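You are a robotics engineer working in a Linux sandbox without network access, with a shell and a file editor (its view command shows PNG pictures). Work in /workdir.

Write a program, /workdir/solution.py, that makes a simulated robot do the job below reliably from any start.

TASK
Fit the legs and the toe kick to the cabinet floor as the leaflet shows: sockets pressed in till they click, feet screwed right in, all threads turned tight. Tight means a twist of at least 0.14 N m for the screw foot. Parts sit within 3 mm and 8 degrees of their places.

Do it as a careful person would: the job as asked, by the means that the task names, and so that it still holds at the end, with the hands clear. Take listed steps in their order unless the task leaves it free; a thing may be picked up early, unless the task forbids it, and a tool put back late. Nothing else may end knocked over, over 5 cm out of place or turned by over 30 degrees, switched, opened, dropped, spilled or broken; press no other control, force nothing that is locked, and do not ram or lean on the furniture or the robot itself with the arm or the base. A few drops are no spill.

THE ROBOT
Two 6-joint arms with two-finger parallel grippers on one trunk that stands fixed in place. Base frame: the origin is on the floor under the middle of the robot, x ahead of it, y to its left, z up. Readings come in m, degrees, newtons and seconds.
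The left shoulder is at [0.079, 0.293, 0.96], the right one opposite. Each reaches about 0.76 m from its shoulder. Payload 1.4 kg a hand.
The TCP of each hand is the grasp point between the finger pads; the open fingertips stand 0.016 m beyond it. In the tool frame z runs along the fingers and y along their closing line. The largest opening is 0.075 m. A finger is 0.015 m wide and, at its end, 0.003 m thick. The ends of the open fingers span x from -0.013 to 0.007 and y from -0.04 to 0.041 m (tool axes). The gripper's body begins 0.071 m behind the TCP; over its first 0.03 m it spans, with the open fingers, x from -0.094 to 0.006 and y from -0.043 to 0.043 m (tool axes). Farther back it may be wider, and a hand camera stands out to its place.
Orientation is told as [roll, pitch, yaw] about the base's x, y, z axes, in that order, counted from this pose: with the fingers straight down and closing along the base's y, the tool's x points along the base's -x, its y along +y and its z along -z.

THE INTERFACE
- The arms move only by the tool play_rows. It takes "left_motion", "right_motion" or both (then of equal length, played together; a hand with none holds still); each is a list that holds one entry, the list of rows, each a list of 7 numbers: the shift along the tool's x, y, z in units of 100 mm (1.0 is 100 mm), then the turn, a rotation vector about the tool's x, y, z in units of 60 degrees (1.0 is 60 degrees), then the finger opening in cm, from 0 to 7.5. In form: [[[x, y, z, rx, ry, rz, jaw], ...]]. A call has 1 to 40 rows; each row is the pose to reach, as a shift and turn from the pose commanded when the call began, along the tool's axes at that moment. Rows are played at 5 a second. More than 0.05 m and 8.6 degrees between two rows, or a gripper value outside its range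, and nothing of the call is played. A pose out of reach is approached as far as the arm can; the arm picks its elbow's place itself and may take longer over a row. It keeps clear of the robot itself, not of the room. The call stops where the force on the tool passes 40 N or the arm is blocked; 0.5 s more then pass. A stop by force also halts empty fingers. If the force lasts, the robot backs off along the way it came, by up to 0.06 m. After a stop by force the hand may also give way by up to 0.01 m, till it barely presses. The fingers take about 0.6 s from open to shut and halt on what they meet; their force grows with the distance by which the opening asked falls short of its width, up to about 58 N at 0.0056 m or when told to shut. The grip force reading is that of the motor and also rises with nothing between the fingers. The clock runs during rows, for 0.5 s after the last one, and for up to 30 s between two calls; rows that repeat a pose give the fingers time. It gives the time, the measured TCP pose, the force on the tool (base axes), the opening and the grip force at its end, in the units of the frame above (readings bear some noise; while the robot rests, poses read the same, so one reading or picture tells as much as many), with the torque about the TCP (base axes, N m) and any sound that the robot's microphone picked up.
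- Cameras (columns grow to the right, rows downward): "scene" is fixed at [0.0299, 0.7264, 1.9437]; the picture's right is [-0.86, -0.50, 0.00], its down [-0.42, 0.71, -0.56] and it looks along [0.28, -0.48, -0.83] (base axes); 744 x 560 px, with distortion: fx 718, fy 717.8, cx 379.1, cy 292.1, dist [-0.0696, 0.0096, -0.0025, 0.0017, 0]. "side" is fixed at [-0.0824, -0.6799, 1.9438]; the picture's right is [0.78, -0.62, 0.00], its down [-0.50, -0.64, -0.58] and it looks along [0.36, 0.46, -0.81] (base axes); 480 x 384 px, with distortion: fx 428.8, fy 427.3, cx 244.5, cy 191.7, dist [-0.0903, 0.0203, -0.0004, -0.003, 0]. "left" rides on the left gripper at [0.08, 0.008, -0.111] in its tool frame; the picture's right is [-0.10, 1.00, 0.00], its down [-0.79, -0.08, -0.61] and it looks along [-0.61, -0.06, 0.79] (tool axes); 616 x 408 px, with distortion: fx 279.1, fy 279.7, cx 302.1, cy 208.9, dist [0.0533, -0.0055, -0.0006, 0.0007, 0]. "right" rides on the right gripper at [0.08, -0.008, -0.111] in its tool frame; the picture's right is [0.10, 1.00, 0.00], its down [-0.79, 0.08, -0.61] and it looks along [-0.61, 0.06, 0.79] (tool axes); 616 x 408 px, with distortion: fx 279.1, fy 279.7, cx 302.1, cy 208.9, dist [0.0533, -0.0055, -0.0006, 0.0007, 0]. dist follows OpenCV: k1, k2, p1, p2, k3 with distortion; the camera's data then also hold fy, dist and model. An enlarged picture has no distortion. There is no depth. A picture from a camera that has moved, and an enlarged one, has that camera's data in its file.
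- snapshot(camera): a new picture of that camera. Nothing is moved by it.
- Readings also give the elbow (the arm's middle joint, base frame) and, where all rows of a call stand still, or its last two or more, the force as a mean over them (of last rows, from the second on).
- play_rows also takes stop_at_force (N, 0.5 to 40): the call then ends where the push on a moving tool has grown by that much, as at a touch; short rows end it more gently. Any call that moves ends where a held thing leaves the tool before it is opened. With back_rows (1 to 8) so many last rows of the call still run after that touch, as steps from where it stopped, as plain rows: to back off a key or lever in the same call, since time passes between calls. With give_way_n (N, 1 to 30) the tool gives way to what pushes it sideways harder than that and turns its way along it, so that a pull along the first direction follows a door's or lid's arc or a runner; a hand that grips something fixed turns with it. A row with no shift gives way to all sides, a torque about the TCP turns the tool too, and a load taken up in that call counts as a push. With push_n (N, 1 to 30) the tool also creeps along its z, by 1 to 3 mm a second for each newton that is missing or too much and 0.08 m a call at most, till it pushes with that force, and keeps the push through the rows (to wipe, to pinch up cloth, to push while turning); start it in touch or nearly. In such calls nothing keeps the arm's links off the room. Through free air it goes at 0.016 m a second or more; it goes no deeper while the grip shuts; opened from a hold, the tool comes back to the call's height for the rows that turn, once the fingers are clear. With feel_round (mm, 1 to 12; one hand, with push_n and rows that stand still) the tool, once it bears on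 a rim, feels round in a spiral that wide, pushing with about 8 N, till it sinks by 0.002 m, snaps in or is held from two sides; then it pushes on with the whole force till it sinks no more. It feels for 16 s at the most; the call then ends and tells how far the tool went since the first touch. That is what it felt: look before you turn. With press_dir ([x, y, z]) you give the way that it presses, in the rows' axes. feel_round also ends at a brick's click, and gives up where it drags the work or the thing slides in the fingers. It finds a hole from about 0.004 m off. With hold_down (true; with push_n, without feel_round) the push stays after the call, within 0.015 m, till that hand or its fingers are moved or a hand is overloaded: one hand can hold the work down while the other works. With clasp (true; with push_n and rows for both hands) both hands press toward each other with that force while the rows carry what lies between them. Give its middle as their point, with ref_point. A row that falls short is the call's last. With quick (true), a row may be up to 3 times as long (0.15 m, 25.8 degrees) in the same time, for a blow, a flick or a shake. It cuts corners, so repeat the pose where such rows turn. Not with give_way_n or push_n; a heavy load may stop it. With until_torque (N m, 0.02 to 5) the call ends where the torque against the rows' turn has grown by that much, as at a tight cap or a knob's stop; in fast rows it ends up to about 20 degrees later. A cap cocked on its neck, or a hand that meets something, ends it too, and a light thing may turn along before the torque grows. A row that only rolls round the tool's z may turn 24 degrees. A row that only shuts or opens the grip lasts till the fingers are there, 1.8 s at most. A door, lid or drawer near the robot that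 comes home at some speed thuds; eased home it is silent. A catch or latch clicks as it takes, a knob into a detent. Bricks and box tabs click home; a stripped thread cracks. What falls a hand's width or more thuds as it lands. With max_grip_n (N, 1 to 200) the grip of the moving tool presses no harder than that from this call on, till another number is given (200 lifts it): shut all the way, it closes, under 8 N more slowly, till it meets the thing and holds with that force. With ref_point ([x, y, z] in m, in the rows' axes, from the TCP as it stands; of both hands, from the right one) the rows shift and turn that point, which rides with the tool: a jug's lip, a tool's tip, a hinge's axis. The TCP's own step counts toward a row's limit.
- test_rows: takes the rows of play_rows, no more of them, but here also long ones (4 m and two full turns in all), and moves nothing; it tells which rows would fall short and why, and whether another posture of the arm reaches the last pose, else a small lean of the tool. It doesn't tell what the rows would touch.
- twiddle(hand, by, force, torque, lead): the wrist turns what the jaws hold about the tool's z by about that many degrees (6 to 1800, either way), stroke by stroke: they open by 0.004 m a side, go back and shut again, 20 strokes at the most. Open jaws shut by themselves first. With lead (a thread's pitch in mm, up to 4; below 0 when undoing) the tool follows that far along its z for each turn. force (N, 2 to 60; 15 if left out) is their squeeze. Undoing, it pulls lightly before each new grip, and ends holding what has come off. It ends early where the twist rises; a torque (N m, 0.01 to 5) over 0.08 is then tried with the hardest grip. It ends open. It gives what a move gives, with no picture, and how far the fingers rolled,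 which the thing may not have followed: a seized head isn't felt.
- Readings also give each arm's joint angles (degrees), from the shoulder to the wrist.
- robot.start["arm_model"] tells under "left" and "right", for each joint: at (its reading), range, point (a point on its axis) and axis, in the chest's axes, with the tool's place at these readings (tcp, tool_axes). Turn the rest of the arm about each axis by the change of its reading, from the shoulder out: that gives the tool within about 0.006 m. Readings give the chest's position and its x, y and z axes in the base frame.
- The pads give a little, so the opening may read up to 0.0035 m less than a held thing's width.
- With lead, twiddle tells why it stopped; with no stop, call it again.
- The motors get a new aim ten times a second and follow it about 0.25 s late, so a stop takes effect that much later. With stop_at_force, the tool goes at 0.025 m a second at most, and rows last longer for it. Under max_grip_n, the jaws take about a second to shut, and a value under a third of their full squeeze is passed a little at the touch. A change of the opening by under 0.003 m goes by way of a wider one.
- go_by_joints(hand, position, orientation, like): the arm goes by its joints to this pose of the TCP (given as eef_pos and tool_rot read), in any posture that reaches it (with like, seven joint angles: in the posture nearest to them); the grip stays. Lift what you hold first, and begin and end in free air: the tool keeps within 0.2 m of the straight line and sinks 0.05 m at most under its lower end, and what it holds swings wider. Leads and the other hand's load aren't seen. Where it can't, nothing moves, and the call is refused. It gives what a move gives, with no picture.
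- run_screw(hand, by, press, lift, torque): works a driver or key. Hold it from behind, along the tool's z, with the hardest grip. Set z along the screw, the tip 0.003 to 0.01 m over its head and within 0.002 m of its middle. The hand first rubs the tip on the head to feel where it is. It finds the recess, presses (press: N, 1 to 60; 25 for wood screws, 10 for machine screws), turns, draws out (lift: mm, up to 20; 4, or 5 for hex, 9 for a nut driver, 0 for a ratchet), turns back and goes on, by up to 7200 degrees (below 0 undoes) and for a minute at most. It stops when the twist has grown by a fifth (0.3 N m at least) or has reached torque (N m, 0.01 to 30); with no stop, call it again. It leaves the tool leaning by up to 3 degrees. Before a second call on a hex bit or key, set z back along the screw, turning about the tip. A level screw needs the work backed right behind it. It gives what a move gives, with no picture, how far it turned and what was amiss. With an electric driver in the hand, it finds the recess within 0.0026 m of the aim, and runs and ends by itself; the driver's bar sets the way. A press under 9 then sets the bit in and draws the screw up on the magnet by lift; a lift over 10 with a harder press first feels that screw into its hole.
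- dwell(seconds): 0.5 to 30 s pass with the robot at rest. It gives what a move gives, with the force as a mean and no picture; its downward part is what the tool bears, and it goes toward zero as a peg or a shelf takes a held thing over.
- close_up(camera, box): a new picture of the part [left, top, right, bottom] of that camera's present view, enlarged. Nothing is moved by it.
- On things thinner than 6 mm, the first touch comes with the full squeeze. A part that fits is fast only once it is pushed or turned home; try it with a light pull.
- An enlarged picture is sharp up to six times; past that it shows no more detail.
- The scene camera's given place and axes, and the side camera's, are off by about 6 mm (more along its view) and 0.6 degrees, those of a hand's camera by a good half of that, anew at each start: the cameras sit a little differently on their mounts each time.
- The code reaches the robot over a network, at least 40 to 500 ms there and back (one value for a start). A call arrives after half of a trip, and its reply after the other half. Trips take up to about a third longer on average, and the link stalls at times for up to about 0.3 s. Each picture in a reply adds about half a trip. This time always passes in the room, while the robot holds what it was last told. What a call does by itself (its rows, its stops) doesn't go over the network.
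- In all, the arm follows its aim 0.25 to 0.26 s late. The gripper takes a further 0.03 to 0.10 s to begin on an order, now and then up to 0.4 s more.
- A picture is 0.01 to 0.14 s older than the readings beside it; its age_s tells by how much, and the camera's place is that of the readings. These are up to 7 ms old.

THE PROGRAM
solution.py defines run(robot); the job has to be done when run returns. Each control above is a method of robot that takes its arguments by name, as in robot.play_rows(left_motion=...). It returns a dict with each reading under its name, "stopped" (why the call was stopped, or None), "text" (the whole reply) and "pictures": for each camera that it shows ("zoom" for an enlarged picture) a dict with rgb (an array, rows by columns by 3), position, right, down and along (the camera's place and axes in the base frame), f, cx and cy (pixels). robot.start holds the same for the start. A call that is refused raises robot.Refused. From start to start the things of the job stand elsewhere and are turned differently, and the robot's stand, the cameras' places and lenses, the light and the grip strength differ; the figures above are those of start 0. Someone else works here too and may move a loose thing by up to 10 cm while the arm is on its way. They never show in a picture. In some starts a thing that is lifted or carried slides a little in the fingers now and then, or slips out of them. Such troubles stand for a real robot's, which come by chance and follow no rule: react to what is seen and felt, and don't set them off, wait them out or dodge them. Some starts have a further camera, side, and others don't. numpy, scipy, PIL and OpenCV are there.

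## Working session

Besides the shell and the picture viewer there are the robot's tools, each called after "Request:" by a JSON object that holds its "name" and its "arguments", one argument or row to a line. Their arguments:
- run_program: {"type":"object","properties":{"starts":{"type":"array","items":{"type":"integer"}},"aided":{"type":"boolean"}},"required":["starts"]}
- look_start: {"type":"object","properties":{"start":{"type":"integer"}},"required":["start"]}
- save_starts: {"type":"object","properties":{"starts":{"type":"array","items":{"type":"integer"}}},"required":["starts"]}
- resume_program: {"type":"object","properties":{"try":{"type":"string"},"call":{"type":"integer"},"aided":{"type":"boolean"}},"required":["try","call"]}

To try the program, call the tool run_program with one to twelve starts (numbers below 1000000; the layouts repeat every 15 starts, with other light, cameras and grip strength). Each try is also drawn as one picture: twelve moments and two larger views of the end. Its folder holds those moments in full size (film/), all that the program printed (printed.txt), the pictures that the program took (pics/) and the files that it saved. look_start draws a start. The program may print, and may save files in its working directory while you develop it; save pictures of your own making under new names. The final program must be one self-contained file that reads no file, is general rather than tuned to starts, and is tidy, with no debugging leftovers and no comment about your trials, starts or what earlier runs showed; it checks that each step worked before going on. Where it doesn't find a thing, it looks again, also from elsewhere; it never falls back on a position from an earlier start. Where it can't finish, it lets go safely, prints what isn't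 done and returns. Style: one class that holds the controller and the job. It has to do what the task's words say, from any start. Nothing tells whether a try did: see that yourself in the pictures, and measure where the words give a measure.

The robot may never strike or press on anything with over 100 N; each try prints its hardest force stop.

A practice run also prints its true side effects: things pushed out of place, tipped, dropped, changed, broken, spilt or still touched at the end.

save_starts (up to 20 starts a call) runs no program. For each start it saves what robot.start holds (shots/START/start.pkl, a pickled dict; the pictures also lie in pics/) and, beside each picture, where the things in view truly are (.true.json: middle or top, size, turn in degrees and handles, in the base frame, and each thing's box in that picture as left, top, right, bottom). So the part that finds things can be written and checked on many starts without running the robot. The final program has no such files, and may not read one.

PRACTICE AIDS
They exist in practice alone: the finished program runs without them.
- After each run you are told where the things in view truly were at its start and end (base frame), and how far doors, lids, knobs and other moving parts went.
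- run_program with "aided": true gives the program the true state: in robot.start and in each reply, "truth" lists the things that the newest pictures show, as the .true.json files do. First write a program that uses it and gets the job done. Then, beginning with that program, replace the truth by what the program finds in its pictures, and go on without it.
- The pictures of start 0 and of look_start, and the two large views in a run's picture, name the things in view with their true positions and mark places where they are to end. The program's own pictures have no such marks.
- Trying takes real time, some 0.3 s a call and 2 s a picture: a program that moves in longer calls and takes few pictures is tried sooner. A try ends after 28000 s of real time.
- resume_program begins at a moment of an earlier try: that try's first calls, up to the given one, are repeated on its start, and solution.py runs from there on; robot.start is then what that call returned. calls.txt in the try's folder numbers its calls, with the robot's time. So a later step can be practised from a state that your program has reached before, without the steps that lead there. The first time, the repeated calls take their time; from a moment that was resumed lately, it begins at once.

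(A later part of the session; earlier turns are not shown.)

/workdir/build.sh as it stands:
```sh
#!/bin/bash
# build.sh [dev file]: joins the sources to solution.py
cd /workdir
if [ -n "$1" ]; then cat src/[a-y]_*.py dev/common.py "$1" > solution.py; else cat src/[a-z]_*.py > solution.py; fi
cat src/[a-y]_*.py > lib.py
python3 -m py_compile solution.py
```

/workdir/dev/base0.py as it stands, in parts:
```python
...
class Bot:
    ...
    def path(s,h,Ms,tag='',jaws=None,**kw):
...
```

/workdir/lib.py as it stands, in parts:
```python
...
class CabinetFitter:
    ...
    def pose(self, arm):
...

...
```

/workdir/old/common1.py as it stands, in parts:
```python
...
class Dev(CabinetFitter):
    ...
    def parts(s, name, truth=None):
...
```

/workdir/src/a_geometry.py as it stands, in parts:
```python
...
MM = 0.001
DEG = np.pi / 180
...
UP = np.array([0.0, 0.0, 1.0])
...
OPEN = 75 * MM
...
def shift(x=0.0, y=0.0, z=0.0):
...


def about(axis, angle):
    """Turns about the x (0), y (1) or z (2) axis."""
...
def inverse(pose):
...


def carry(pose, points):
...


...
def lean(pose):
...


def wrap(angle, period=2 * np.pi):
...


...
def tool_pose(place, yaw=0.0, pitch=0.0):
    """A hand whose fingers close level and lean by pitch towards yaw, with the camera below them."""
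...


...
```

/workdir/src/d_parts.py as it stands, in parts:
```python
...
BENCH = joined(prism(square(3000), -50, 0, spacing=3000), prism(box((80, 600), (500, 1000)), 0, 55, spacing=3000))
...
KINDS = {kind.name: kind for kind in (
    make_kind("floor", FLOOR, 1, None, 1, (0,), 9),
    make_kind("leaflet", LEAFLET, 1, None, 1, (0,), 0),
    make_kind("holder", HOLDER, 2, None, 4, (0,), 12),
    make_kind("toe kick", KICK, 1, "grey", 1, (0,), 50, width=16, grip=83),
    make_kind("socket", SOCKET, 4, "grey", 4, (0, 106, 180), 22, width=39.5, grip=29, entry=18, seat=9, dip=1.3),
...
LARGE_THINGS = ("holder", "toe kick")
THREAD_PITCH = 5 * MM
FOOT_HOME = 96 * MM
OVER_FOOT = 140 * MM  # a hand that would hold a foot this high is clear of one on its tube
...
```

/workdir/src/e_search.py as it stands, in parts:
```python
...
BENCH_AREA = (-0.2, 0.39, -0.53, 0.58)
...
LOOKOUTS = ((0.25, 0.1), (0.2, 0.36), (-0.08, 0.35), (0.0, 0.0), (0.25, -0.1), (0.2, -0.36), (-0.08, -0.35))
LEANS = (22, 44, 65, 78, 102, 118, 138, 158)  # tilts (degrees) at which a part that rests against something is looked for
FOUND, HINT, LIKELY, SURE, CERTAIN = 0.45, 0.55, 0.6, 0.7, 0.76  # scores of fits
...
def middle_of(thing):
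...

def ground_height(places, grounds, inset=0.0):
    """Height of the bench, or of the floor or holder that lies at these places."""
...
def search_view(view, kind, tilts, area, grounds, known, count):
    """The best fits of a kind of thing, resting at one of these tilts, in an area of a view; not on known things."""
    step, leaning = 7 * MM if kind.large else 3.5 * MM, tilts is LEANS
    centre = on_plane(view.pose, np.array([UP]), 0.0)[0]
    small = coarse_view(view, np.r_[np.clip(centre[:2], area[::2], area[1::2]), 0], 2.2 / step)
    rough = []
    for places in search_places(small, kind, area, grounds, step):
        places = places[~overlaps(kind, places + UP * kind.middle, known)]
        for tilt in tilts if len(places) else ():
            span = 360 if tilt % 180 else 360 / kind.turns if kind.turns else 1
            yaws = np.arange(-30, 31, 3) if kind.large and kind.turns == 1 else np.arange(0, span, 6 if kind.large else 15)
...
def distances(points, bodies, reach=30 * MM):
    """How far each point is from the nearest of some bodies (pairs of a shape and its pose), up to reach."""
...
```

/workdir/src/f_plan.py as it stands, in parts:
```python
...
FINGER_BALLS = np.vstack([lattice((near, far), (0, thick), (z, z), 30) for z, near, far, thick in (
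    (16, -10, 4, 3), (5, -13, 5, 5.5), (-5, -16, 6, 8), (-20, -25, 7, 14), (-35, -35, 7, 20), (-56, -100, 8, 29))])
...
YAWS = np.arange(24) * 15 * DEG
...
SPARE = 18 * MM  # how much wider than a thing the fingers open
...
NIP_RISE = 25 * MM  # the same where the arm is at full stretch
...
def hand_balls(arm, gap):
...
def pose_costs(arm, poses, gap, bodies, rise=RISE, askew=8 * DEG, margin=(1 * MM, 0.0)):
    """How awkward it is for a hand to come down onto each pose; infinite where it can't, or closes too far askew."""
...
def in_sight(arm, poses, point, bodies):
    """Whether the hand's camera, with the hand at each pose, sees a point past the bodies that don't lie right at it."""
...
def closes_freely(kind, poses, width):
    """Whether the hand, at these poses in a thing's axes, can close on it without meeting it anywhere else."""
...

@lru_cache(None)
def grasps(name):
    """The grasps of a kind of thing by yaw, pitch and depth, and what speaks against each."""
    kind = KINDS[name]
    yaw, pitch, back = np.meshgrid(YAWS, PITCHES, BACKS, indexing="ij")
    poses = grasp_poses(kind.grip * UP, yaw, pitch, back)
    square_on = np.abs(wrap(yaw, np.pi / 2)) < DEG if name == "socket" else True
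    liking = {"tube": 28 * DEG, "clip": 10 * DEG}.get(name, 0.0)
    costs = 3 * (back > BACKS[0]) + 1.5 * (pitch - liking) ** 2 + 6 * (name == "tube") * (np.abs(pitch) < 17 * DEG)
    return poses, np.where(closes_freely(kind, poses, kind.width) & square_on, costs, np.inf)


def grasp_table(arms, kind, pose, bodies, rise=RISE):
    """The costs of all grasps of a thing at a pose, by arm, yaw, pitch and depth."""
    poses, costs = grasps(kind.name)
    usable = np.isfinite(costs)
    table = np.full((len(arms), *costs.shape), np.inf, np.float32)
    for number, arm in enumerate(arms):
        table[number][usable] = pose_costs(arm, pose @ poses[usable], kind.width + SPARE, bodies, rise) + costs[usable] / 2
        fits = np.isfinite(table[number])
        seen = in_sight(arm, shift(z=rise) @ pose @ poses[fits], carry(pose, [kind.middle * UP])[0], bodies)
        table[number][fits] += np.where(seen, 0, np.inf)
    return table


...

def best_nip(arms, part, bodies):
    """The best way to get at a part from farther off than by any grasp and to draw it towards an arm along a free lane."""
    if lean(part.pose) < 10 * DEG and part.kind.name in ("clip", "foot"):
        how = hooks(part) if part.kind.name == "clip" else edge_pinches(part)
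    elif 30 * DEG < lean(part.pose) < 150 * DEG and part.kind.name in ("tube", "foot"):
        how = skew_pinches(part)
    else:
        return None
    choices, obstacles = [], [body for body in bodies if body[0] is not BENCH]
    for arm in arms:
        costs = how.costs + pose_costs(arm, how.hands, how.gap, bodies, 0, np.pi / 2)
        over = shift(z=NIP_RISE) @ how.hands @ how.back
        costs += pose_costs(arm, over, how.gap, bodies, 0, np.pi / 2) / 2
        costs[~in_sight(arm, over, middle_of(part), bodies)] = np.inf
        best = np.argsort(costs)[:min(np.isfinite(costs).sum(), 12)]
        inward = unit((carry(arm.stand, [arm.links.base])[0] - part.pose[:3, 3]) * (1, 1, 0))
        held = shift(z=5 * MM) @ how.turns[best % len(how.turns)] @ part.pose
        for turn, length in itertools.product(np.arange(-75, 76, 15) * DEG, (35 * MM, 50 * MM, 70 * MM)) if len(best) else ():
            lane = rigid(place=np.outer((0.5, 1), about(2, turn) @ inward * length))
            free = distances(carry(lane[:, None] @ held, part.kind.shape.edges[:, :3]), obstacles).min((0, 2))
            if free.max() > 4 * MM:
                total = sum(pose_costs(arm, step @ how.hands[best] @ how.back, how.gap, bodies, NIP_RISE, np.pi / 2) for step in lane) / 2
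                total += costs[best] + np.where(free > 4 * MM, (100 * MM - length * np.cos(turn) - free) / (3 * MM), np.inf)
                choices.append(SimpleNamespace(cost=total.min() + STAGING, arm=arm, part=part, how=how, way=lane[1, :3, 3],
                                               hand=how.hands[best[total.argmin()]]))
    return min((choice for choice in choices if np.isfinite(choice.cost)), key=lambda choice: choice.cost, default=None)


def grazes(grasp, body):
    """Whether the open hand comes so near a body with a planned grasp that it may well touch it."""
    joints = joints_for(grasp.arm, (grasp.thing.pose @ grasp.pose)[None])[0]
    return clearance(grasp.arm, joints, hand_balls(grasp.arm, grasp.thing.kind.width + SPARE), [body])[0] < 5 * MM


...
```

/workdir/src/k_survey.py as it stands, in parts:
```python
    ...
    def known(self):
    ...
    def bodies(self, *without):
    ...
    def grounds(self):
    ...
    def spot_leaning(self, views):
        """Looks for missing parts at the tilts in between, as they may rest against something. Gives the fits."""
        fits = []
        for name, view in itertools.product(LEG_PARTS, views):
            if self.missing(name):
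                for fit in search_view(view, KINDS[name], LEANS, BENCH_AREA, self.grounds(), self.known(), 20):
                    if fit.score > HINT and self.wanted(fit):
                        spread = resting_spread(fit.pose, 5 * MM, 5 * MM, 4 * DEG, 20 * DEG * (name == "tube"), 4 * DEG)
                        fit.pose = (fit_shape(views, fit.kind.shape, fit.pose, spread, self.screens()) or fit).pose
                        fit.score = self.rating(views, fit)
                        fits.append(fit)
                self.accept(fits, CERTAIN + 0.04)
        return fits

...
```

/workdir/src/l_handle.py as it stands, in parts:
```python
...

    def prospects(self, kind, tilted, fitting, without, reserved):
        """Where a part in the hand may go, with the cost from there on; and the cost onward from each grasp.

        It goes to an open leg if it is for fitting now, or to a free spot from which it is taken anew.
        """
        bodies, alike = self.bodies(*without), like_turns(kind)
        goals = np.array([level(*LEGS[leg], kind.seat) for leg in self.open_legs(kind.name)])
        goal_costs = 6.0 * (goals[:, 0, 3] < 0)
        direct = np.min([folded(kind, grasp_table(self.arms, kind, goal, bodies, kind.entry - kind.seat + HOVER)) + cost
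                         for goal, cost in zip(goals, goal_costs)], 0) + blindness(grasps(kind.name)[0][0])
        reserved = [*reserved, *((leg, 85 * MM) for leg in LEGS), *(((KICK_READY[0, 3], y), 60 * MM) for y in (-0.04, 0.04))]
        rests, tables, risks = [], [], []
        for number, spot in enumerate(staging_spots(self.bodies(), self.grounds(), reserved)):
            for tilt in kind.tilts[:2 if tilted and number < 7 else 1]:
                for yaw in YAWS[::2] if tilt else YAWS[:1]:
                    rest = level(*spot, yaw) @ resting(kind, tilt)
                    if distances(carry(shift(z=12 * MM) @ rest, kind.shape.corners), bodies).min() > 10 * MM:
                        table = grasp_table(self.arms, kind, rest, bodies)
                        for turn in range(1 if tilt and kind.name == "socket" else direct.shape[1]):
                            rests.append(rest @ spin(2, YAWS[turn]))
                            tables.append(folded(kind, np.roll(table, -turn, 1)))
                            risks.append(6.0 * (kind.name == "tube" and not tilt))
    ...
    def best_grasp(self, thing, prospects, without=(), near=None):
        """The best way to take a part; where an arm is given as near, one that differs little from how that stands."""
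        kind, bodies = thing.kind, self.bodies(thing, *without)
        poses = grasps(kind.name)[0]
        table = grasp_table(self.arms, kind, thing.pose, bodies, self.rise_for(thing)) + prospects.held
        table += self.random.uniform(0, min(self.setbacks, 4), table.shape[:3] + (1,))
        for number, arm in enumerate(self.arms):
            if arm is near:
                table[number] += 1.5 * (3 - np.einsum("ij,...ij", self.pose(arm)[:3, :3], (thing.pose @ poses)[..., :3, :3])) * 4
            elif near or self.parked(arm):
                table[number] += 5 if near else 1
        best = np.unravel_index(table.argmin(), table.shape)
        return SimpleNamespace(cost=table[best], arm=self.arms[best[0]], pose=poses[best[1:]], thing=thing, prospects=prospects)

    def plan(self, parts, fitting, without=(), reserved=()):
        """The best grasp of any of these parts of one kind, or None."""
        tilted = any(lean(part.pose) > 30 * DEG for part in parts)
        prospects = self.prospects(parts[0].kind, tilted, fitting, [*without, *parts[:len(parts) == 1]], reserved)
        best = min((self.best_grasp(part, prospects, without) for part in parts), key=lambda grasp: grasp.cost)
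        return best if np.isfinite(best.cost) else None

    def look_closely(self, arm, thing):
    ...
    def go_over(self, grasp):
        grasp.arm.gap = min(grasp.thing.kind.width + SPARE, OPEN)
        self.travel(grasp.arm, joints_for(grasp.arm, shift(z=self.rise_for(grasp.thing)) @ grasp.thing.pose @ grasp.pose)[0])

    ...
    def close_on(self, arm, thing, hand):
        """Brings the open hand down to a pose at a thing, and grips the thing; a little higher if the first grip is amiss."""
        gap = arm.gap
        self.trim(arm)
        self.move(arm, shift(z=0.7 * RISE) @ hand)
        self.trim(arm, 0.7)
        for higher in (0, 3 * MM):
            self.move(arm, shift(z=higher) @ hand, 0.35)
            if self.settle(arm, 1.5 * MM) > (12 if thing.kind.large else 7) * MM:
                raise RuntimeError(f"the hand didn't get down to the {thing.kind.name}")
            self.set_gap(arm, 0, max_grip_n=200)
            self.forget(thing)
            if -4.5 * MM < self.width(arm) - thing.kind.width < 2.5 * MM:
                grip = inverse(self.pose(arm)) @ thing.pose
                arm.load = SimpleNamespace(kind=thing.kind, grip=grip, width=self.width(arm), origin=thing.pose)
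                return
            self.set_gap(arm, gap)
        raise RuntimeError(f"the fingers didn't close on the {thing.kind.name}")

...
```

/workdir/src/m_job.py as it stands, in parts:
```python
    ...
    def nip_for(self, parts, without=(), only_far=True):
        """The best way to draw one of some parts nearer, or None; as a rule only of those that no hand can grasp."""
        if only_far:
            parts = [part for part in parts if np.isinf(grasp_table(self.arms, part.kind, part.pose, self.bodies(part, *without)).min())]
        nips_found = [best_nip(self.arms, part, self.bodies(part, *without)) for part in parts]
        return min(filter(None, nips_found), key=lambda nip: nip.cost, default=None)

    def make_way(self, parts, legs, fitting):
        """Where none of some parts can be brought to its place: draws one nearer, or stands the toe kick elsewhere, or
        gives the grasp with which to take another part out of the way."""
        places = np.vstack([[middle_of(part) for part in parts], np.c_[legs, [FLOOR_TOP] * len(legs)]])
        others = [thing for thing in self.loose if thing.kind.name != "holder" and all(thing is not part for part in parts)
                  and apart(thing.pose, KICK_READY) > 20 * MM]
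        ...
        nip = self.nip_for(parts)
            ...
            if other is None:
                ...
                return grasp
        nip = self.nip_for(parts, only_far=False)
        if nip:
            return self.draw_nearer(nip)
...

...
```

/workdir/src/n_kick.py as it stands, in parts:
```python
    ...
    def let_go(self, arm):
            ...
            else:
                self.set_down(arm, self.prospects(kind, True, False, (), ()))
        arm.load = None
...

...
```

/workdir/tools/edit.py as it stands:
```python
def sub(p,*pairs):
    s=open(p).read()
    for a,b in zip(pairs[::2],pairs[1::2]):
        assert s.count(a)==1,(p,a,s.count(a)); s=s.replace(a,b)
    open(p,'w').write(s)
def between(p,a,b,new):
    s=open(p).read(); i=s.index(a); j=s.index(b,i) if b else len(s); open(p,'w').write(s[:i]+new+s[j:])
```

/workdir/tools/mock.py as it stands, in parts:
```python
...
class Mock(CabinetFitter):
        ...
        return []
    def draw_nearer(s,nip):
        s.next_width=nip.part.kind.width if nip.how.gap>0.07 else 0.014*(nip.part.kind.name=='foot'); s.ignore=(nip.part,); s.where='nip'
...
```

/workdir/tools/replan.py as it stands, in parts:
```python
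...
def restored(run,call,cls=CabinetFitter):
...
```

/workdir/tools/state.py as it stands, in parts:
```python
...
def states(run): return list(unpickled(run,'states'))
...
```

```bash
cd /workdir && export OMP_NUM_THREADS=1 OPENBLAS_NUM_THREADS=1 && cp -r src old/src_027 && python3 - <<'E'
import sys; sys.path.insert(0,'tools')
from edit import sub
sub('src/d_parts.py', """THREAD_PITCH = 5 * MM
""", """FLANGE_HEIGHT, FLANGE_WIDTH = 12 * MM, 53.2 * MM  # of a socket
THREAD_PITCH = 5 * MM
""")
sub('src/f_plan.py',
"""@lru_cache(None)
def grasps(name):""", """def width_at(kind, grasp):
    \"\"\"How wide a thing is for a hand at some pose in its axes: from below, a socket is taken by its flange.\"\"\"
    return np.where((kind.name == "socket") & (grasp[..., 2, 2] > 0.4), FLANGE_WIDTH, kind.width)[()]


@lru_cache(None)
def grasps(name):""",
"""    square_on = np.abs(wrap(yaw, np.pi / 2)) < DEG if name == "socket" else True
""", """    free, by_flange = closes_freely(kind, poses, kind.width), width_at(kind, poses) != kind.width
    if name == "socket":
        poses[by_flange] = shift(z=FLANGE_HEIGHT - kind.grip) @ poses[by_flange]
        free[by_flange] = closes_freely(kind, poses[by_flange], FLANGE_WIDTH)
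        free &= np.abs(wrap(yaw, np.pi / 2)) < DEG
""",
"""np.where(closes_freely(kind, poses, kind.width) & square_on, costs, np.inf)""", """np.where(free, costs, np.inf)""",
"""    usable = np.isfinite(costs)
    table = np.full((len(arms), *costs.shape), np.inf, np.float32)
    for number, arm in enumerate(arms):
        table[number][usable] = pose_costs(arm, pose @ poses[usable], kind.width + SPARE, bodies, rise) + costs[usable] / 2
""", """    widths = width_at(kind, poses)
    table = np.full((len(arms), *costs.shape), np.inf, np.float32)
    for number, arm in enumerate(arms):
        for width in np.unique(widths):
            usable = np.isfinite(costs) & (widths == width)
            table[number][usable] = pose_costs(arm, pose @ poses[usable], width + SPARE, bodies, rise) + costs[usable] / 2
""",
"""def grazes(grasp, body):""", '''def best_shove(arms, part, bodies, grounds, random):
    """The best way for the shut fingertips to tip a part over that can't be taken as it lies, or to push it out into the open."""
    points, middle = carry(part.pose, part.kind.shape.edges[:, :3]), middle_of(part)
    obstacles = [body for body in bodies if body[0] is not BENCH]
    least = min(distances(points + 5 * MM * UP, obstacles).min(), 5 * MM) - 2 * MM
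    lanes = []
    for turn, length in itertools.product(np.arctan2(*part.pose[1::-1, 2]) + YAWS, np.array([25, 50, 80, 120]) * MM):
        along = about(2, turn)[:, 0]
        free = distances(points + 5 * MM * UP + np.outer(np.linspace(0.2, 1, 5), along * length)[:, None], obstacles).min(1)
        outside = np.maximum(np.abs(middle + along * length - (0.05, 0, 0))[:2] - (0.2, 0.46), 0).sum()
        uneven = np.ptp(ground_height(points + along * length, grounds)) > 0
        if free.min() > least:
            cost = (length / 12 - free[-1] + 2 * outside) / (1.5 * MM) + 25 * uneven + 15 * along @ part.pose[:3, 2]
            lanes.append((cost + random.uniform(0, 6), along, length))
    yaw, pitch, share = np.array(list(itertools.product(YAWS[::2], np.arange(0, 51, 10) * DEG, (0.4, 0.6, 0.8)))).T
    choices, how = [], SimpleNamespace(gap=0.0, back=np.eye(4), lift=0.0)
    for (cost, along, length), arm in itertools.product(sorted(lanes, key=lambda lane: lane[0])[:16], arms):
        behind = (middle + along * (((points - middle) @ along).min() - 15 * MM)) * (1, 1, 0)
        heights = points[:, 2].min() + share * np.ptp(points[:, 2])
        hands = tool_pose(behind + np.outer(heights, UP), yaw, pitch) @ shift(z=-FINGER_BALLS[0, 2])
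        way, over = along * (length + 10 * MM), shift(z=NIP_RISE) @ hands
        costs = cost + pose_costs(arm, hands, 0.0, [*bodies, (part.kind.shape, part.pose)], NIP_RISE) + 30 * (share - 0.6) ** 2
        costs += sum(pose_costs(arm, shift(*way * step) @ hands, 0.0, bodies) for step in (0.5, 1)) / 2
        costs[~in_sight(arm, over, middle, bodies) | (carry(inverse(over), [middle])[:, 0, 0] < -10 * MM)] = np.inf
        choices.append(SimpleNamespace(cost=costs.min(), arm=arm, part=part, how=how, way=way, hand=hands[costs.argmin()]))
    return cheapest(choices)


def grazes(grasp, body):''',
"""    return min((choice for choice in choices if np.isfinite(choice.cost)), key=lambda choice: choice.cost, default=None)
""", """    return cheapest(choices)
""",
"""def best_nip(arms, part, bodies):""", """def cheapest(choices):
    \"\"\"The best of some ways to do a thing; None if none of them is possible.\"\"\"
    return min((choice for choice in choices if choice and np.isfinite(choice.cost)), key=lambda choice: choice.cost, default=None)


def best_nip(arms, part, bodies):""",
"""hand_balls(grasp.arm, grasp.thing.kind.width + SPARE), [body])""", """hand_balls(grasp.arm, grasp.gap), [body])""")
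sub('src/l_handle.py',
"""    def prospects(self, kind, tilted, fitting, without, reserved):""", """    def prospects(self, kind, leaning, fitting, without, reserved):""",
"""        It goes to an open leg if it is for fitting now, or to a free spot from which it is taken anew.
""", """        It goes to an open leg if it is for fitting now, or to a free spot from which it is taken anew. The farther it
        is leaning, the more tilts are tried for setting it down.
""",
"""            for tilt in kind.tilts[:2 if tilted and number < 7 else 1]:""", """            for tilt in kind.tilts[:1 + (number < 7) * sum(leaning > np.array([30, 110]) * DEG)]:""",
"""        return SimpleNamespace(cost=table[best], arm=self.arms[best[0]], pose=poses[best[1:]], thing=thing, prospects=prospects)
""", """        return SimpleNamespace(cost=table[best], arm=self.arms[best[0]], pose=poses[best[1:]], thing=thing, prospects=prospects,
                               gap=min(width_at(kind, poses[best[1:]]) + SPARE, OPEN))
""",
"""        tilted = any(lean(part.pose) > 30 * DEG for part in parts)
        prospects = self.prospects(parts[0].kind, tilted, fitting, [*without, *parts[:len(parts) == 1]], reserved)
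        best = min((self.best_grasp(part, prospects, without) for part in parts), key=lambda grasp: grasp.cost)
        return best if np.isfinite(best.cost) else None
""", """        leaning = max(lean(part.pose) for part in parts)
        prospects = self.prospects(parts[0].kind, leaning, fitting, [*without, *parts[:len(parts) == 1]], reserved)
        return cheapest(self.best_grasp(part, prospects, without) for part in parts)
""",
"""        grasp.arm.gap = min(grasp.thing.kind.width + SPARE, OPEN)
""", """        grasp.arm.gap = grasp.gap
""",
"""self.width(arm) - thing.kind.width < 2.5 * MM""", """self.width(arm) - width_at(thing.kind, inverse(thing.pose) @ hand) < 2.5 * MM""",
"""        \"\"\"Draws a part that no grasp reaches towards the arm, by the fingertips.\"\"\"""", """        \"\"\"Moves a part that no grasp serves over the bench, by the fingertips.\"\"\"""")
sub('src/m_job.py',
"""        nips_found = [best_nip(self.arms, part, self.bodies(part, *without)) for part in parts]
        return min(filter(None, nips_found), key=lambda nip: nip.cost, default=None)
""", """        return cheapest(best_nip(self.arms, part, self.bodies(part, *without)) for part in parts)
""",
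"""        nip = self.nip_for(parts, only_far=False)
        if nip:""", """        nip = self.nip_for(parts, only_far=False) or cheapest(
            best_shove(self.arms, part, self.bodies(part), self.grounds(), self.random) for part in parts)
        if nip:""")
sub('src/n_kick.py', "self.prospects(kind, True, False, (), ())", "self.prospects(kind, np.pi / 2, False, (), ())")
sub('src/e_search.py', """LEANS = (22, 44, 65, 78, 102, 118, 138, 158)""", """LEANS = (22, 44, 65, 78, 102, 118, 138, 158)""",
"""tilts is LEANS""", """tilts[0] == LEANS[0]""")
sub('src/k_survey.py', """                for fit in search_view(view, KINDS[name], LEANS, BENCH_AREA, self.grounds(), self.known(), 20):""",
"""                tilts = [tilt for tilt in LEANS if tilt < 90 or name != "clip"]
                for fit in search_view(view, KINDS[name], tilts, BENCH_AREA, self.grounds(), self.known(), 20):""")
E
sed -i 's/draw_nearer/nudge/g' src/*.py dev/*.py tools/mock.py tools/synth.py; ./build.sh; grep -n "def inverse" -A6 src/a_geometry.py; grep -n "def carry" -A5 src/a_geometry.py; grep -n "def lean" -A3 src/a_geometry.py
cat > /tmp/t3.py <<'E'
import sys,time; sys.path.insert(0,'/workdir/tools')
from replan import *
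cases={0:[('027_start2','clip',(-63,-337)),('027_start11','socket',(-85,-264)),('027_start11','clip',(157,-334)),('027_start21','socket',(-150,-267))],
       1:[('027_start12','foot',(-129,-289)),('027_start12','clip',(127,-341)),('027_start22','foot',(140,-140))]}[int(sys.argv[1])]
for run,name,p in cases:
    for k,st in states(run)[::-1]:
        c=[t for t in st['loose'] if t.kind.name==name and np.linalg.norm(middle_of(t)[:2]*1000-p)<8]
        if c: break
    if not c: print(run,name,'no state'); continue
    s=restored(run,k); part=[t for t in s.loose if t.kind.name==name and np.linalg.norm(middle_of(t)[:2]*1000-p)<8][0]
    t=time.process_time(); g=s.plan([part],True); t1=time.process_time()
    n=best_shove(s.arms,part,s.bodies(part),s.grounds(),s.random)
    print(run,name,p,'lean %.0f'%(lean(part.pose)/DEG),'axis',part.pose[:3,2].round(2),'plan',g and (round(float(g.cost)),round(g.gap*1000),'pitch %.0f'%(180-lean(part.pose@g.pose)/DEG)),'cpu %.0f'%(t1-t),
          'shove',n and (round(n.cost),n.arm.name,(n.way*1000).round(),(n.hand[:3,3]*1000).round(),'pitch %.0f'%(180-lean(n.hand)/DEG)),'cpu %.0f'%(time.process_time()-t1),flush=True)
E
(timeout 500 python3 /tmp/t3.py 0 > /tmp/o0.txt 2>&1 & timeout 500 python3 /tmp/t3.py 1 > /tmp/o1.txt 2>&1; wait); sleep 2; cat /tmp/o0.txt /tmp/o1.txt
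```

```text
69:def inverse(pose):
70-    axes = np.swapaxes(pose[..., :3, :3], -1, -2)
71-    return rigid(axes, -(axes @ pose[..., :3, 3:])[..., 0])
72-
73-
74-def carry(pose, points):
75-    return np.asarray(points) @ np.swapaxes(pose[..., :3, :3], -1, -2) + pose[..., None, :3, 3]
74:def carry(pose, points):
75-    return np.asarray(points) @ np.swapaxes(pose[..., :3, :3], -1, -2) + pose[..., None, :3, 3]
76-
77-
78-def from_twist(twist):
79-    """The pose with this shift and rotation vector."""
97:def lean(pose):
98-    return np.arccos(np.clip(pose[..., 2, 2], -1, 1))
99-
100-
027_start2 clip (-63, -337) lean 116 axis [ 0.89  0.13 -0.44] plan None cpu 1 shove (-7, 'right', array([ -15., -129.,    0.]), array([ -59., -300.,   51.]), 'pitch 0') cpu 1
027_start11 socket (-85, -264) lean 180 axis [ 0.  0. -1.] plan (57, 71, 'pitch 30') cpu 2 shove (-4, 'right', array([-54.,  25.,   0.]), array([ -38., -287.,   46.]), 'pitch 0') cpu 1
027_start11 clip (157, -334) lean 86 axis [0.11 0.99 0.06] plan None cpu 1 shove (-25, 'right', array([ 38., -47.,   0.]), array([ 126., -306.,   40.]), 'pitch 30') cpu 1
027_start21 socket (-150, -267) lean 180 axis [ 0.  0. -1.] plan (57, 71, 'pitch 20') cpu 2 shove (-16, 'right', array([ -1., -35.,   0.]), array([-148., -215.,   38.]), 'pitch 0') cpu 1
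027_start12 foot (-129, -289) lean 180 axis [ 0. -0. -1.] plan None cpu 2 shove (-14, 'right', array([-30., -19.,   0.]), array([ -93., -267.,   40.]), 'pitch 0') cpu 1
027_start12 clip (127, -341) lean 172 axis [-0.13  0.05 -0.99] plan None cpu 1 shove (-12, 'right', array([ 13., -89.,   0.]), array([ 115., -301.,   38.]), 'pitch 30') cpu 1
027_start22 foot (140, -140) lean 104 axis [ 0.97 -0.01 -0.23] plan None cpu 2 shove (27, 'right', array([ 0., 35.,  0.]), array([ 135., -182.,   47.]), 'pitch 20') cpu 1
```

```bash
cd /workdir && export OMP_NUM_THREADS=1 OPENBLAS_NUM_THREADS=1 && python3 - <<'E'
import sys; sys.path.insert(0,'tools')
from edit import sub
sub('src/d_parts.py', """FLANGE_HEIGHT, FLANGE_WIDTH = 12 * MM, 53.2 * MM  # of a socket
""", """FROM_BELOW = {"socket": (12 * MM, 53.2 * MM), "foot": (11 * MM, 23.8 * MM)}  # the grip and width at the flange and at the stem
""")
sub('src/f_plan.py',
"""    \"\"\"How wide a thing is for a hand at some pose in its axes: from below, a socket is taken by its flange.\"\"\"
    return np.where((kind.name == "socket") & (grasp[..., 2, 2] > 0.4), FLANGE_WIDTH, kind.width)[()]
""", """    \"\"\"How wide a thing is for a hand at some pose in its axes.\"\"\"
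    return np.where(grasp[..., 2, 2] > 0.57, FROM_BELOW.get(kind.name, (kind.grip, kind.width))[1], kind.width)[()]
""",
"""    free, by_flange = closes_freely(kind, poses, kind.width), width_at(kind, poses) != kind.width
    if name == "socket":
        poses[by_flange] = shift(z=FLANGE_HEIGHT - kind.grip) @ poses[by_flange]
        free[by_flange] = closes_freely(kind, poses[by_flange], FLANGE_WIDTH)
        free &= np.abs(wrap(yaw, np.pi / 2)) < DEG
""", """    free, below = closes_freely(kind, poses, kind.width), width_at(kind, poses) != kind.width
    if name in FROM_BELOW:
        poses[below] = shift(z=FROM_BELOW[name][0] - kind.grip) @ poses[below]
        free[below] = closes_freely(kind, poses[below], FROM_BELOW[name][1])
    free &= (name != "socket") | (np.abs(wrap(yaw, np.pi / 2)) < DEG)
""",
"length / 12 - free[-1]", "length / 7 - free[-1]")
E
./build.sh; (timeout 500 python3 /tmp/t3.py 0 > /tmp/o0.txt 2>&1 & timeout 500 python3 /tmp/t3.py 1 > /tmp/o1.txt 2>&1; wait); sleep 2; cat /tmp/o0.txt /tmp/o1.txt
```

```text
027_start2 clip (-63, -337) lean 116 axis [ 0.89  0.13 -0.44] plan None cpu 1 shove (-3, 'right', array([-13., -33.,   0.]), array([ -50., -302.,   51.]), 'pitch 0') cpu 1
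027_start11 socket (-85, -264) lean 180 axis [ 0.  0. -1.] plan (57, 71, 'pitch 30') cpu 3 shove (-3, 'right', array([-27.,  23.,   0.]), array([ -47., -296.,   46.]), 'pitch 0') cpu 1
027_start11 clip (157, -334) lean 86 axis [0.11 0.99 0.06] plan None cpu 1 shove (-23, 'right', array([ 38., -47.,   0.]), array([ 126., -306.,   40.]), 'pitch 30') cpu 1
027_start21 socket (-150, -267) lean 180 axis [ 0.  0. -1.] plan (57, 71, 'pitch 20') cpu 2 shove (-15, 'right', array([ -1., -35.,   0.]), array([-148., -215.,   38.]), 'pitch 0') cpu 1
027_start12 foot (-129, -289) lean 180 axis [ 0. -0. -1.] plan (33, 42, 'pitch 50') cpu 3 shove (-13, 'right', array([-30., -19.,   0.]), array([ -93., -267.,   40.]), 'pitch 0') cpu 1
027_start12 clip (127, -341) lean 172 axis [-0.13  0.05 -0.99] plan None cpu 1 shove (-9, 'right', array([ 13., -89.,   0.]), array([ 115., -301.,   38.]), 'pitch 30') cpu 1
027_start22 foot (140, -140) lean 104 axis [ 0.97 -0.01 -0.23] plan None cpu 2 shove (28, 'right', array([ 0., 35.,  0.]), array([ 135., -182.,   47.]), 'pitch 20') cpu 1
```

```bash
cd /workdir; ls; wc -l src/*.py; cat build.sh
```

```text
__pycache__
build.sh
dev
lib.py
old
pics
runs
shots
solution.py
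src
start0
tools
   233 src/a_geometry.py
   128 src/b_camera.py
   231 src/c_shapes.py
    81 src/d_parts.py
   192 src/e_search.py
   353 src/f_plan.py
   281 src/j_control.py
   193 src/k_survey.py
   202 src/l_handle.py
   296 src/m_job.py
   303 src/n_kick.py
     4 src/z_run.py
  2497 total
#!/bin/bash
# build.sh [dev file]: joins the sources to solution.py
cd /workdir
if [ -n "$1" ]; then cat src/[a-y]_*.py dev/common.py "$1" > solution.py; else cat src/[a-z]_*.py > solution.py; fi
cat src/[a-y]_*.py > lib.py
python3 -m py_compile solution.py
```

```bash
cd /workdir; cat dev/e_drop.py; cat dev/common.py | head -150
```

```text
def run(robot):
    pickle.dump(robot.start, open('start.pkl', 'wb'))
    s = Dev(robot); s.prepare(); s.survey()
    seed = int(abs(robot.start['pictures']['scene']['position'][0]) * 1e4); rng = np.random.default_rng(seed)
    TRUE = dict(socket='leg socket', tube='leg tube', clip='toe kick clip', foot='screw foot')
    def truth(name):
        out = []
        for cam in s.stands:
            for t in s.robot.snapshot(camera=cam).get('truth', []):
                if t['name'] == TRUE[name]: out.append((carry(s.arms[0].stand, [t['centre']])[0], t['tilt']))
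        return out
    for name in rng.permutation(LEG_PARTS):
        try:
            for arm in s.arms: s.let_go(arm)
            grasp = s.plan([t for t in s.things(name) if lean(t.pose) < 0.2], False); arm = grasp and s.fetch(grasp)
            if not arm: print(name, 'no grasp'); continue
            here = s.load_pose(arm); leg = LEGS[np.linalg.norm(LEGS - here[:2, 3], axis=1).argmin()]; others = [middle_of(t) for t in s.things(name)]
            for _ in range(30):
                p = np.r_[here[:2, 3] + rng.uniform(0.15, 1) * (leg - here[:2, 3]), rng.uniform(0.05, 0.13)]
                pose = rigid(place=p - here[:3, 3]) @ here
                if np.isfinite(pose_costs(arm, (pose @ inverse(arm.load.grip))[None], OPEN, s.bodies(), 0, 25 * DEG)[0]) and distances(carry(pose, arm.load.kind.shape.corners), s.bodies()).min() > 15 * MM: break
            s.travel(arm, s.load_joints(arm, pose)); arm.load = None; s.set_gap(arm, OPEN); s.say('GRASP dropped', name, (p * 1000).round())
            s.let_go(arm); s.survey()
            new = lambda m: all(np.linalg.norm(m - o) > 0.02 for o in others)
            T = [(m, t) for m, t in truth(name) if new(m)][:1]; F = [t for t in s.things(name) if new(middle_of(t))]
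            text = f"{name} drop {(p * 1000).round()} true {[((m * 1000).round(), t) for m, t in T]} found {[((middle_of(t) * 1000).round(), round(lean(t.pose) / DEG)) for t in F]} n{len(s.loose)}".replace('array', '')
            if F:
                g = s.plan(F[:1], True); text += ' cost %s' % (g and round(float(g.cost)))
                print(text, end=' '); text = ''
                arm = g and s.fetch(g)
                if arm: s.set_down(arm, g.prospects); text = 'set down at lean %.0f' % (lean(s.loose[-1].pose) / DEG)
                elif not g: n = s.nip_for(F[:1], only_far=False); text = 'nip %s' % (n and round(n.cost))
            print(text)
        except (RuntimeError, ValueError) as e:
            print(name, 'trouble', e)
            try:
                for arm in s.arms: s.let_go(arm)
                s.survey()
            except RuntimeError as e: print('again', e)
    for arm in s.arms: s.let_go(arm); s.park(arm)


import pickle, time, os, glob, sys, traceback
np.set_printoptions(precision=2, suppress=True, linewidth=250)
def mmdeg(t): return (np.asarray(t) * np.r_[[1000] * 3, [1 / DEG] * 3]).round(1)
SHARED = {**{n: v for n, v in globals().items() if isinstance(v, SimpleNamespace)}, **{'kind ' + n: k for n, k in KINDS.items()}}
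def shape_name(shape): return next((n for n, v in SHARED.items() if v is shape), '?')
class Saver(pickle.Pickler):
    def persistent_id(s, o): return next((n for n, v in SHARED.items() if v is o), None) if isinstance(o, SimpleNamespace) else None
class Loader(pickle.Unpickler):
    def persistent_load(s, n): return SHARED[n]
class Counted:
    def __init__(s, robot): s.__dict__.update(r=robot, n=0)
    def __getattr__(s, k):
        a = getattr(s.r, k)
        if k in ('start', 'Refused'): return a
        def f(**kw): s.__dict__['n'] += 1; return a(**kw)
        return f
DEV = None
_fit_shape = fit_shape
def fit_shape(views, shape, guess, spread, screens=(), starts=4):
    fit = _fit_shape(views, shape, guess, spread, screens, starts)
    who = sys._getframe(1); names = []
    while who and len(names) < 3:
        if not who.f_code.co_name.startswith('<') and who.f_code.co_name != 'wrapped': names.append(who.f_code.co_name)
        who = who.f_back
    if DEV and names[0] not in ('search_view', 'check_open_legs', 'find_leaflet') and 'survey' not in names[:2] and 'rating' not in names and 'search_views' not in names:
        DEV.fits += 1
        d = None if not fit else mmdeg(np.r_[fit.pose[:3, 3] - guess[:3, 3], to_twist(fit.pose @ inverse(guess))[3:]])
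        DEV.say(f'  fit{DEV.fits} {names[0]}<{names[1]} {shape_name(shape)} v{[v.number for v in views]}', *(() if not fit else ('moved', d, 'at', mmdeg(to_twist(fit.pose)), 'score %.2f n %d' % (fit.score, fit.count))))
        Saver(DEV.fitfile).dump(dict(n=DEV.fits, who=names, shape=shape, guess=guess, spread=spread, screens=list(screens), starts=starts, views=[v.number for v in views], fit=fit)); DEV.fitfile.flush()
    return fit
class Dev(CabinetFitter):
    KEEP = ('stands', 'arms', 'fixtures', 'loose', 'fitted', 'tight', 'kick_hung', 'hangings', 'drags', 'doubts', 'floor_seen', 'surveyed', 'setbacks', 'random', 'ready', 'framed')
    def __init__(s, robot):
        global DEV
        DEV = s; s.logfile = open('log.txt', 'w'); s.fitfile = open('fits.pkl', 'wb'); s.viewfile = open('views.pkl', 'wb'); s.statefile = open('states.pkl', 'wb')
        s.fits = s.nviews = 0; s.t0 = time.time(); s.active = None
        super().__init__(Counted(robot))
    def say(s, *a): print('#%d %.1f' % (s.robot.n, s.reading['time_s']), *a, file=s.logfile, flush=True)
    def photo(s, name, *a, **k):
        v = super().photo(name, *a, **k); s.nviews += 1; v.number = s.nviews
        d = {k: x for k, x in vars(v).items() if k not in ('rgb', 'blurs')}; d['jpg'] = cv2.imencode('.jpg', v.rgb, [cv2.IMWRITE_JPEG_QUALITY, 96, cv2.IMWRITE_JPEG_SAMPLING_FACTOR, cv2.IMWRITE_JPEG_SAMPLING_FACTOR_444])[1]; d['time'] = s.reading['time_s']
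        Saver(s.viewfile).dump(d); s.viewfile.flush(); s.say(f'  view{v.number} {name}'); return v
    def call(s, control, **a):
        r = super().call(control, **a); s.last = (control, a, r)
        if control != 'play_rows': s.tell(s.arms[HANDS.index(a['hand'])])
        return r
    def play(s, arm, path, **o):
        r = super().play(arm, path, **o); s.tell(arm); return r
    def tell(s, arm):
        control, a, r = s.last; h = arm.name; R = s.reading
        extra = {k: R[k] for k in R if not k.startswith(('left', 'right', 'chest', 'stop')) and k not in ('text', 'pictures', 'time_s', 'truth')}
        who = sys._getframe(2); names = []
        while who and len(names) < 2:
            if who.f_code.co_name not in ('follow', 'play', 'wrapped', 'call'): names.append(who.f_code.co_name)
            who = who.f_back
        P = s.load_pose(arm) if arm.load else s.pose(arm); A = true_pose(arm, arm.aim)
        s.say('   ', h[0], '<'.join(names), len(a.get(h + '_motion', [[]])[0]), 'load' if arm.load else 'tcp', (P[:3, 3] * 1000).round(1), 'off', mmdeg(np.r_[s.pose(arm)[:3, 3] - A[:3, 3], to_twist(s.pose(arm) @ inverse(A))[3:]]),
              'F', np.array(R[h + '_force']), 'T', np.array(R[h + '_torque']), 'gap %.1f' % (s.width(arm) * 1000), R[h + '_finger_force'], 'q', (arm.joints / DEG).round().astype(int), 'e', ((arm.sent - arm.joints) / DEG).round(2), *([f'!! {r} {extra}'] if r or extra else []))
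    def save(s):
        Saver(s.statefile).dump((s.robot.n, {k: getattr(s, k) for k in s.KEEP if hasattr(s, k)})); s.statefile.flush()
    def next_step(s):
        s.save(); s.say('STEP', s.still_to_do()[0], 'real %.0f cpu %.0f' % (time.time() - s.t0, time.process_time()))
        super().next_step()
    def survey(s):
        s.save(); super().survey()
        s.say('SURVEY', [(t.kind.name, *(middle_of(t) * 1000).round().astype(int).tolist(), round(lean(t.pose) / DEG)) for t in s.loose], 'fitted', list(s.fitted), 'leaflet', mmdeg(to_twist(s.fixtures['leaflet'][1])))
    def calibrate(s, arm):
        super().calibrate(arm); e = arm.errors
        s.say('CALIB', arm.name, len(arm.sightings), 'zeros', e[ZEROS] / DEG, 'offset', hand_offset(e) * 1000, 'stand', mmdeg(e[STAND]), 'mount', mmdeg(e[MOUNT]))
    def drag_floor(s, way):
        s.say('GRASP drag', (way * 1000).round()); super().drag_floor(way)
    def refer_to(s, floor):
        s.say('RESULT floor moved', mmdeg(to_twist(floor))); super().refer_to(floor)
    def nudge(s, nip):
        s.say('GRASP nip', nip.arm.name, nip.part.kind.name, (middle_of(nip.part) * 1000).round(), 'pitch %.0f' % (180 - lean(nip.hand) / DEG), 'joints', (joints_for(nip.arm, nip.hand)[0] / DEG).round(), 'way', (nip.way * 1000).round())
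        super().nudge(nip)
    def close_on(s, arm, thing, hand):
        s.say('GRASP', arm.name, thing.kind.name, (middle_of(thing) * 1000).round(), 'pitch %.0f' % (180 - lean(hand) / DEG), 'joints', (joints_for(arm, hand)[0] / DEG).round())
        super().close_on(arm, thing, hand)
def noted(name):
    plain = getattr(Dev, name)
    def wrapped(s, *a, **k):
        try: r = plain(s, *a, **k)
        except Exception as e:
            if not hasattr(e, 'told'): e.told = True; s.say('TROUBLE in', name, repr(e), [f.name + ':%d' % f.lineno for f in traceback.extract_tb(e.__traceback__) if f.name != 'wrapped'])
            raise
        if name in ('feel_in', 'push_home', 'tighten', 'slide_kick', 'tap'): s.say('RESULT' if name != 'tap' else '  tap', name, (r * 1000).round(1) if name == 'tap' else mmdeg(to_twist(r)) if np.ndim(r) else r)
        return r
    setattr(Dev, name, wrapped)
for _n in 'feel_in push_home tighten slide_kick tap next_step survey prepare let_go'.split(): noted(_n)
def unpickled(fn):
    f = open(fn, 'rb')
    while True:
        try: yield Loader(f).load()
        except EOFError: return
def resumed(robot, run, call):
    """the fitter as it was at this call of an earlier try"""
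    n = int(run.split('start')[1]); now = robot.start; robot.start = pickle.load(open(f'/workdir/shots/{n % 15}/start.pkl', 'rb')) if not os.path.exists(f'/workdir/runs/{run}/start.pkl') else pickle.load(open(f'/workdir/runs/{run}/start.pkl', 'rb'))
    s = Dev(robot); s.reading = now; s.robot.__dict__['n'] = call
    vars(s).update([state for k, state in unpickled(f'/workdir/runs/{run}/states.pkl') if k == call][-1]); return s
```

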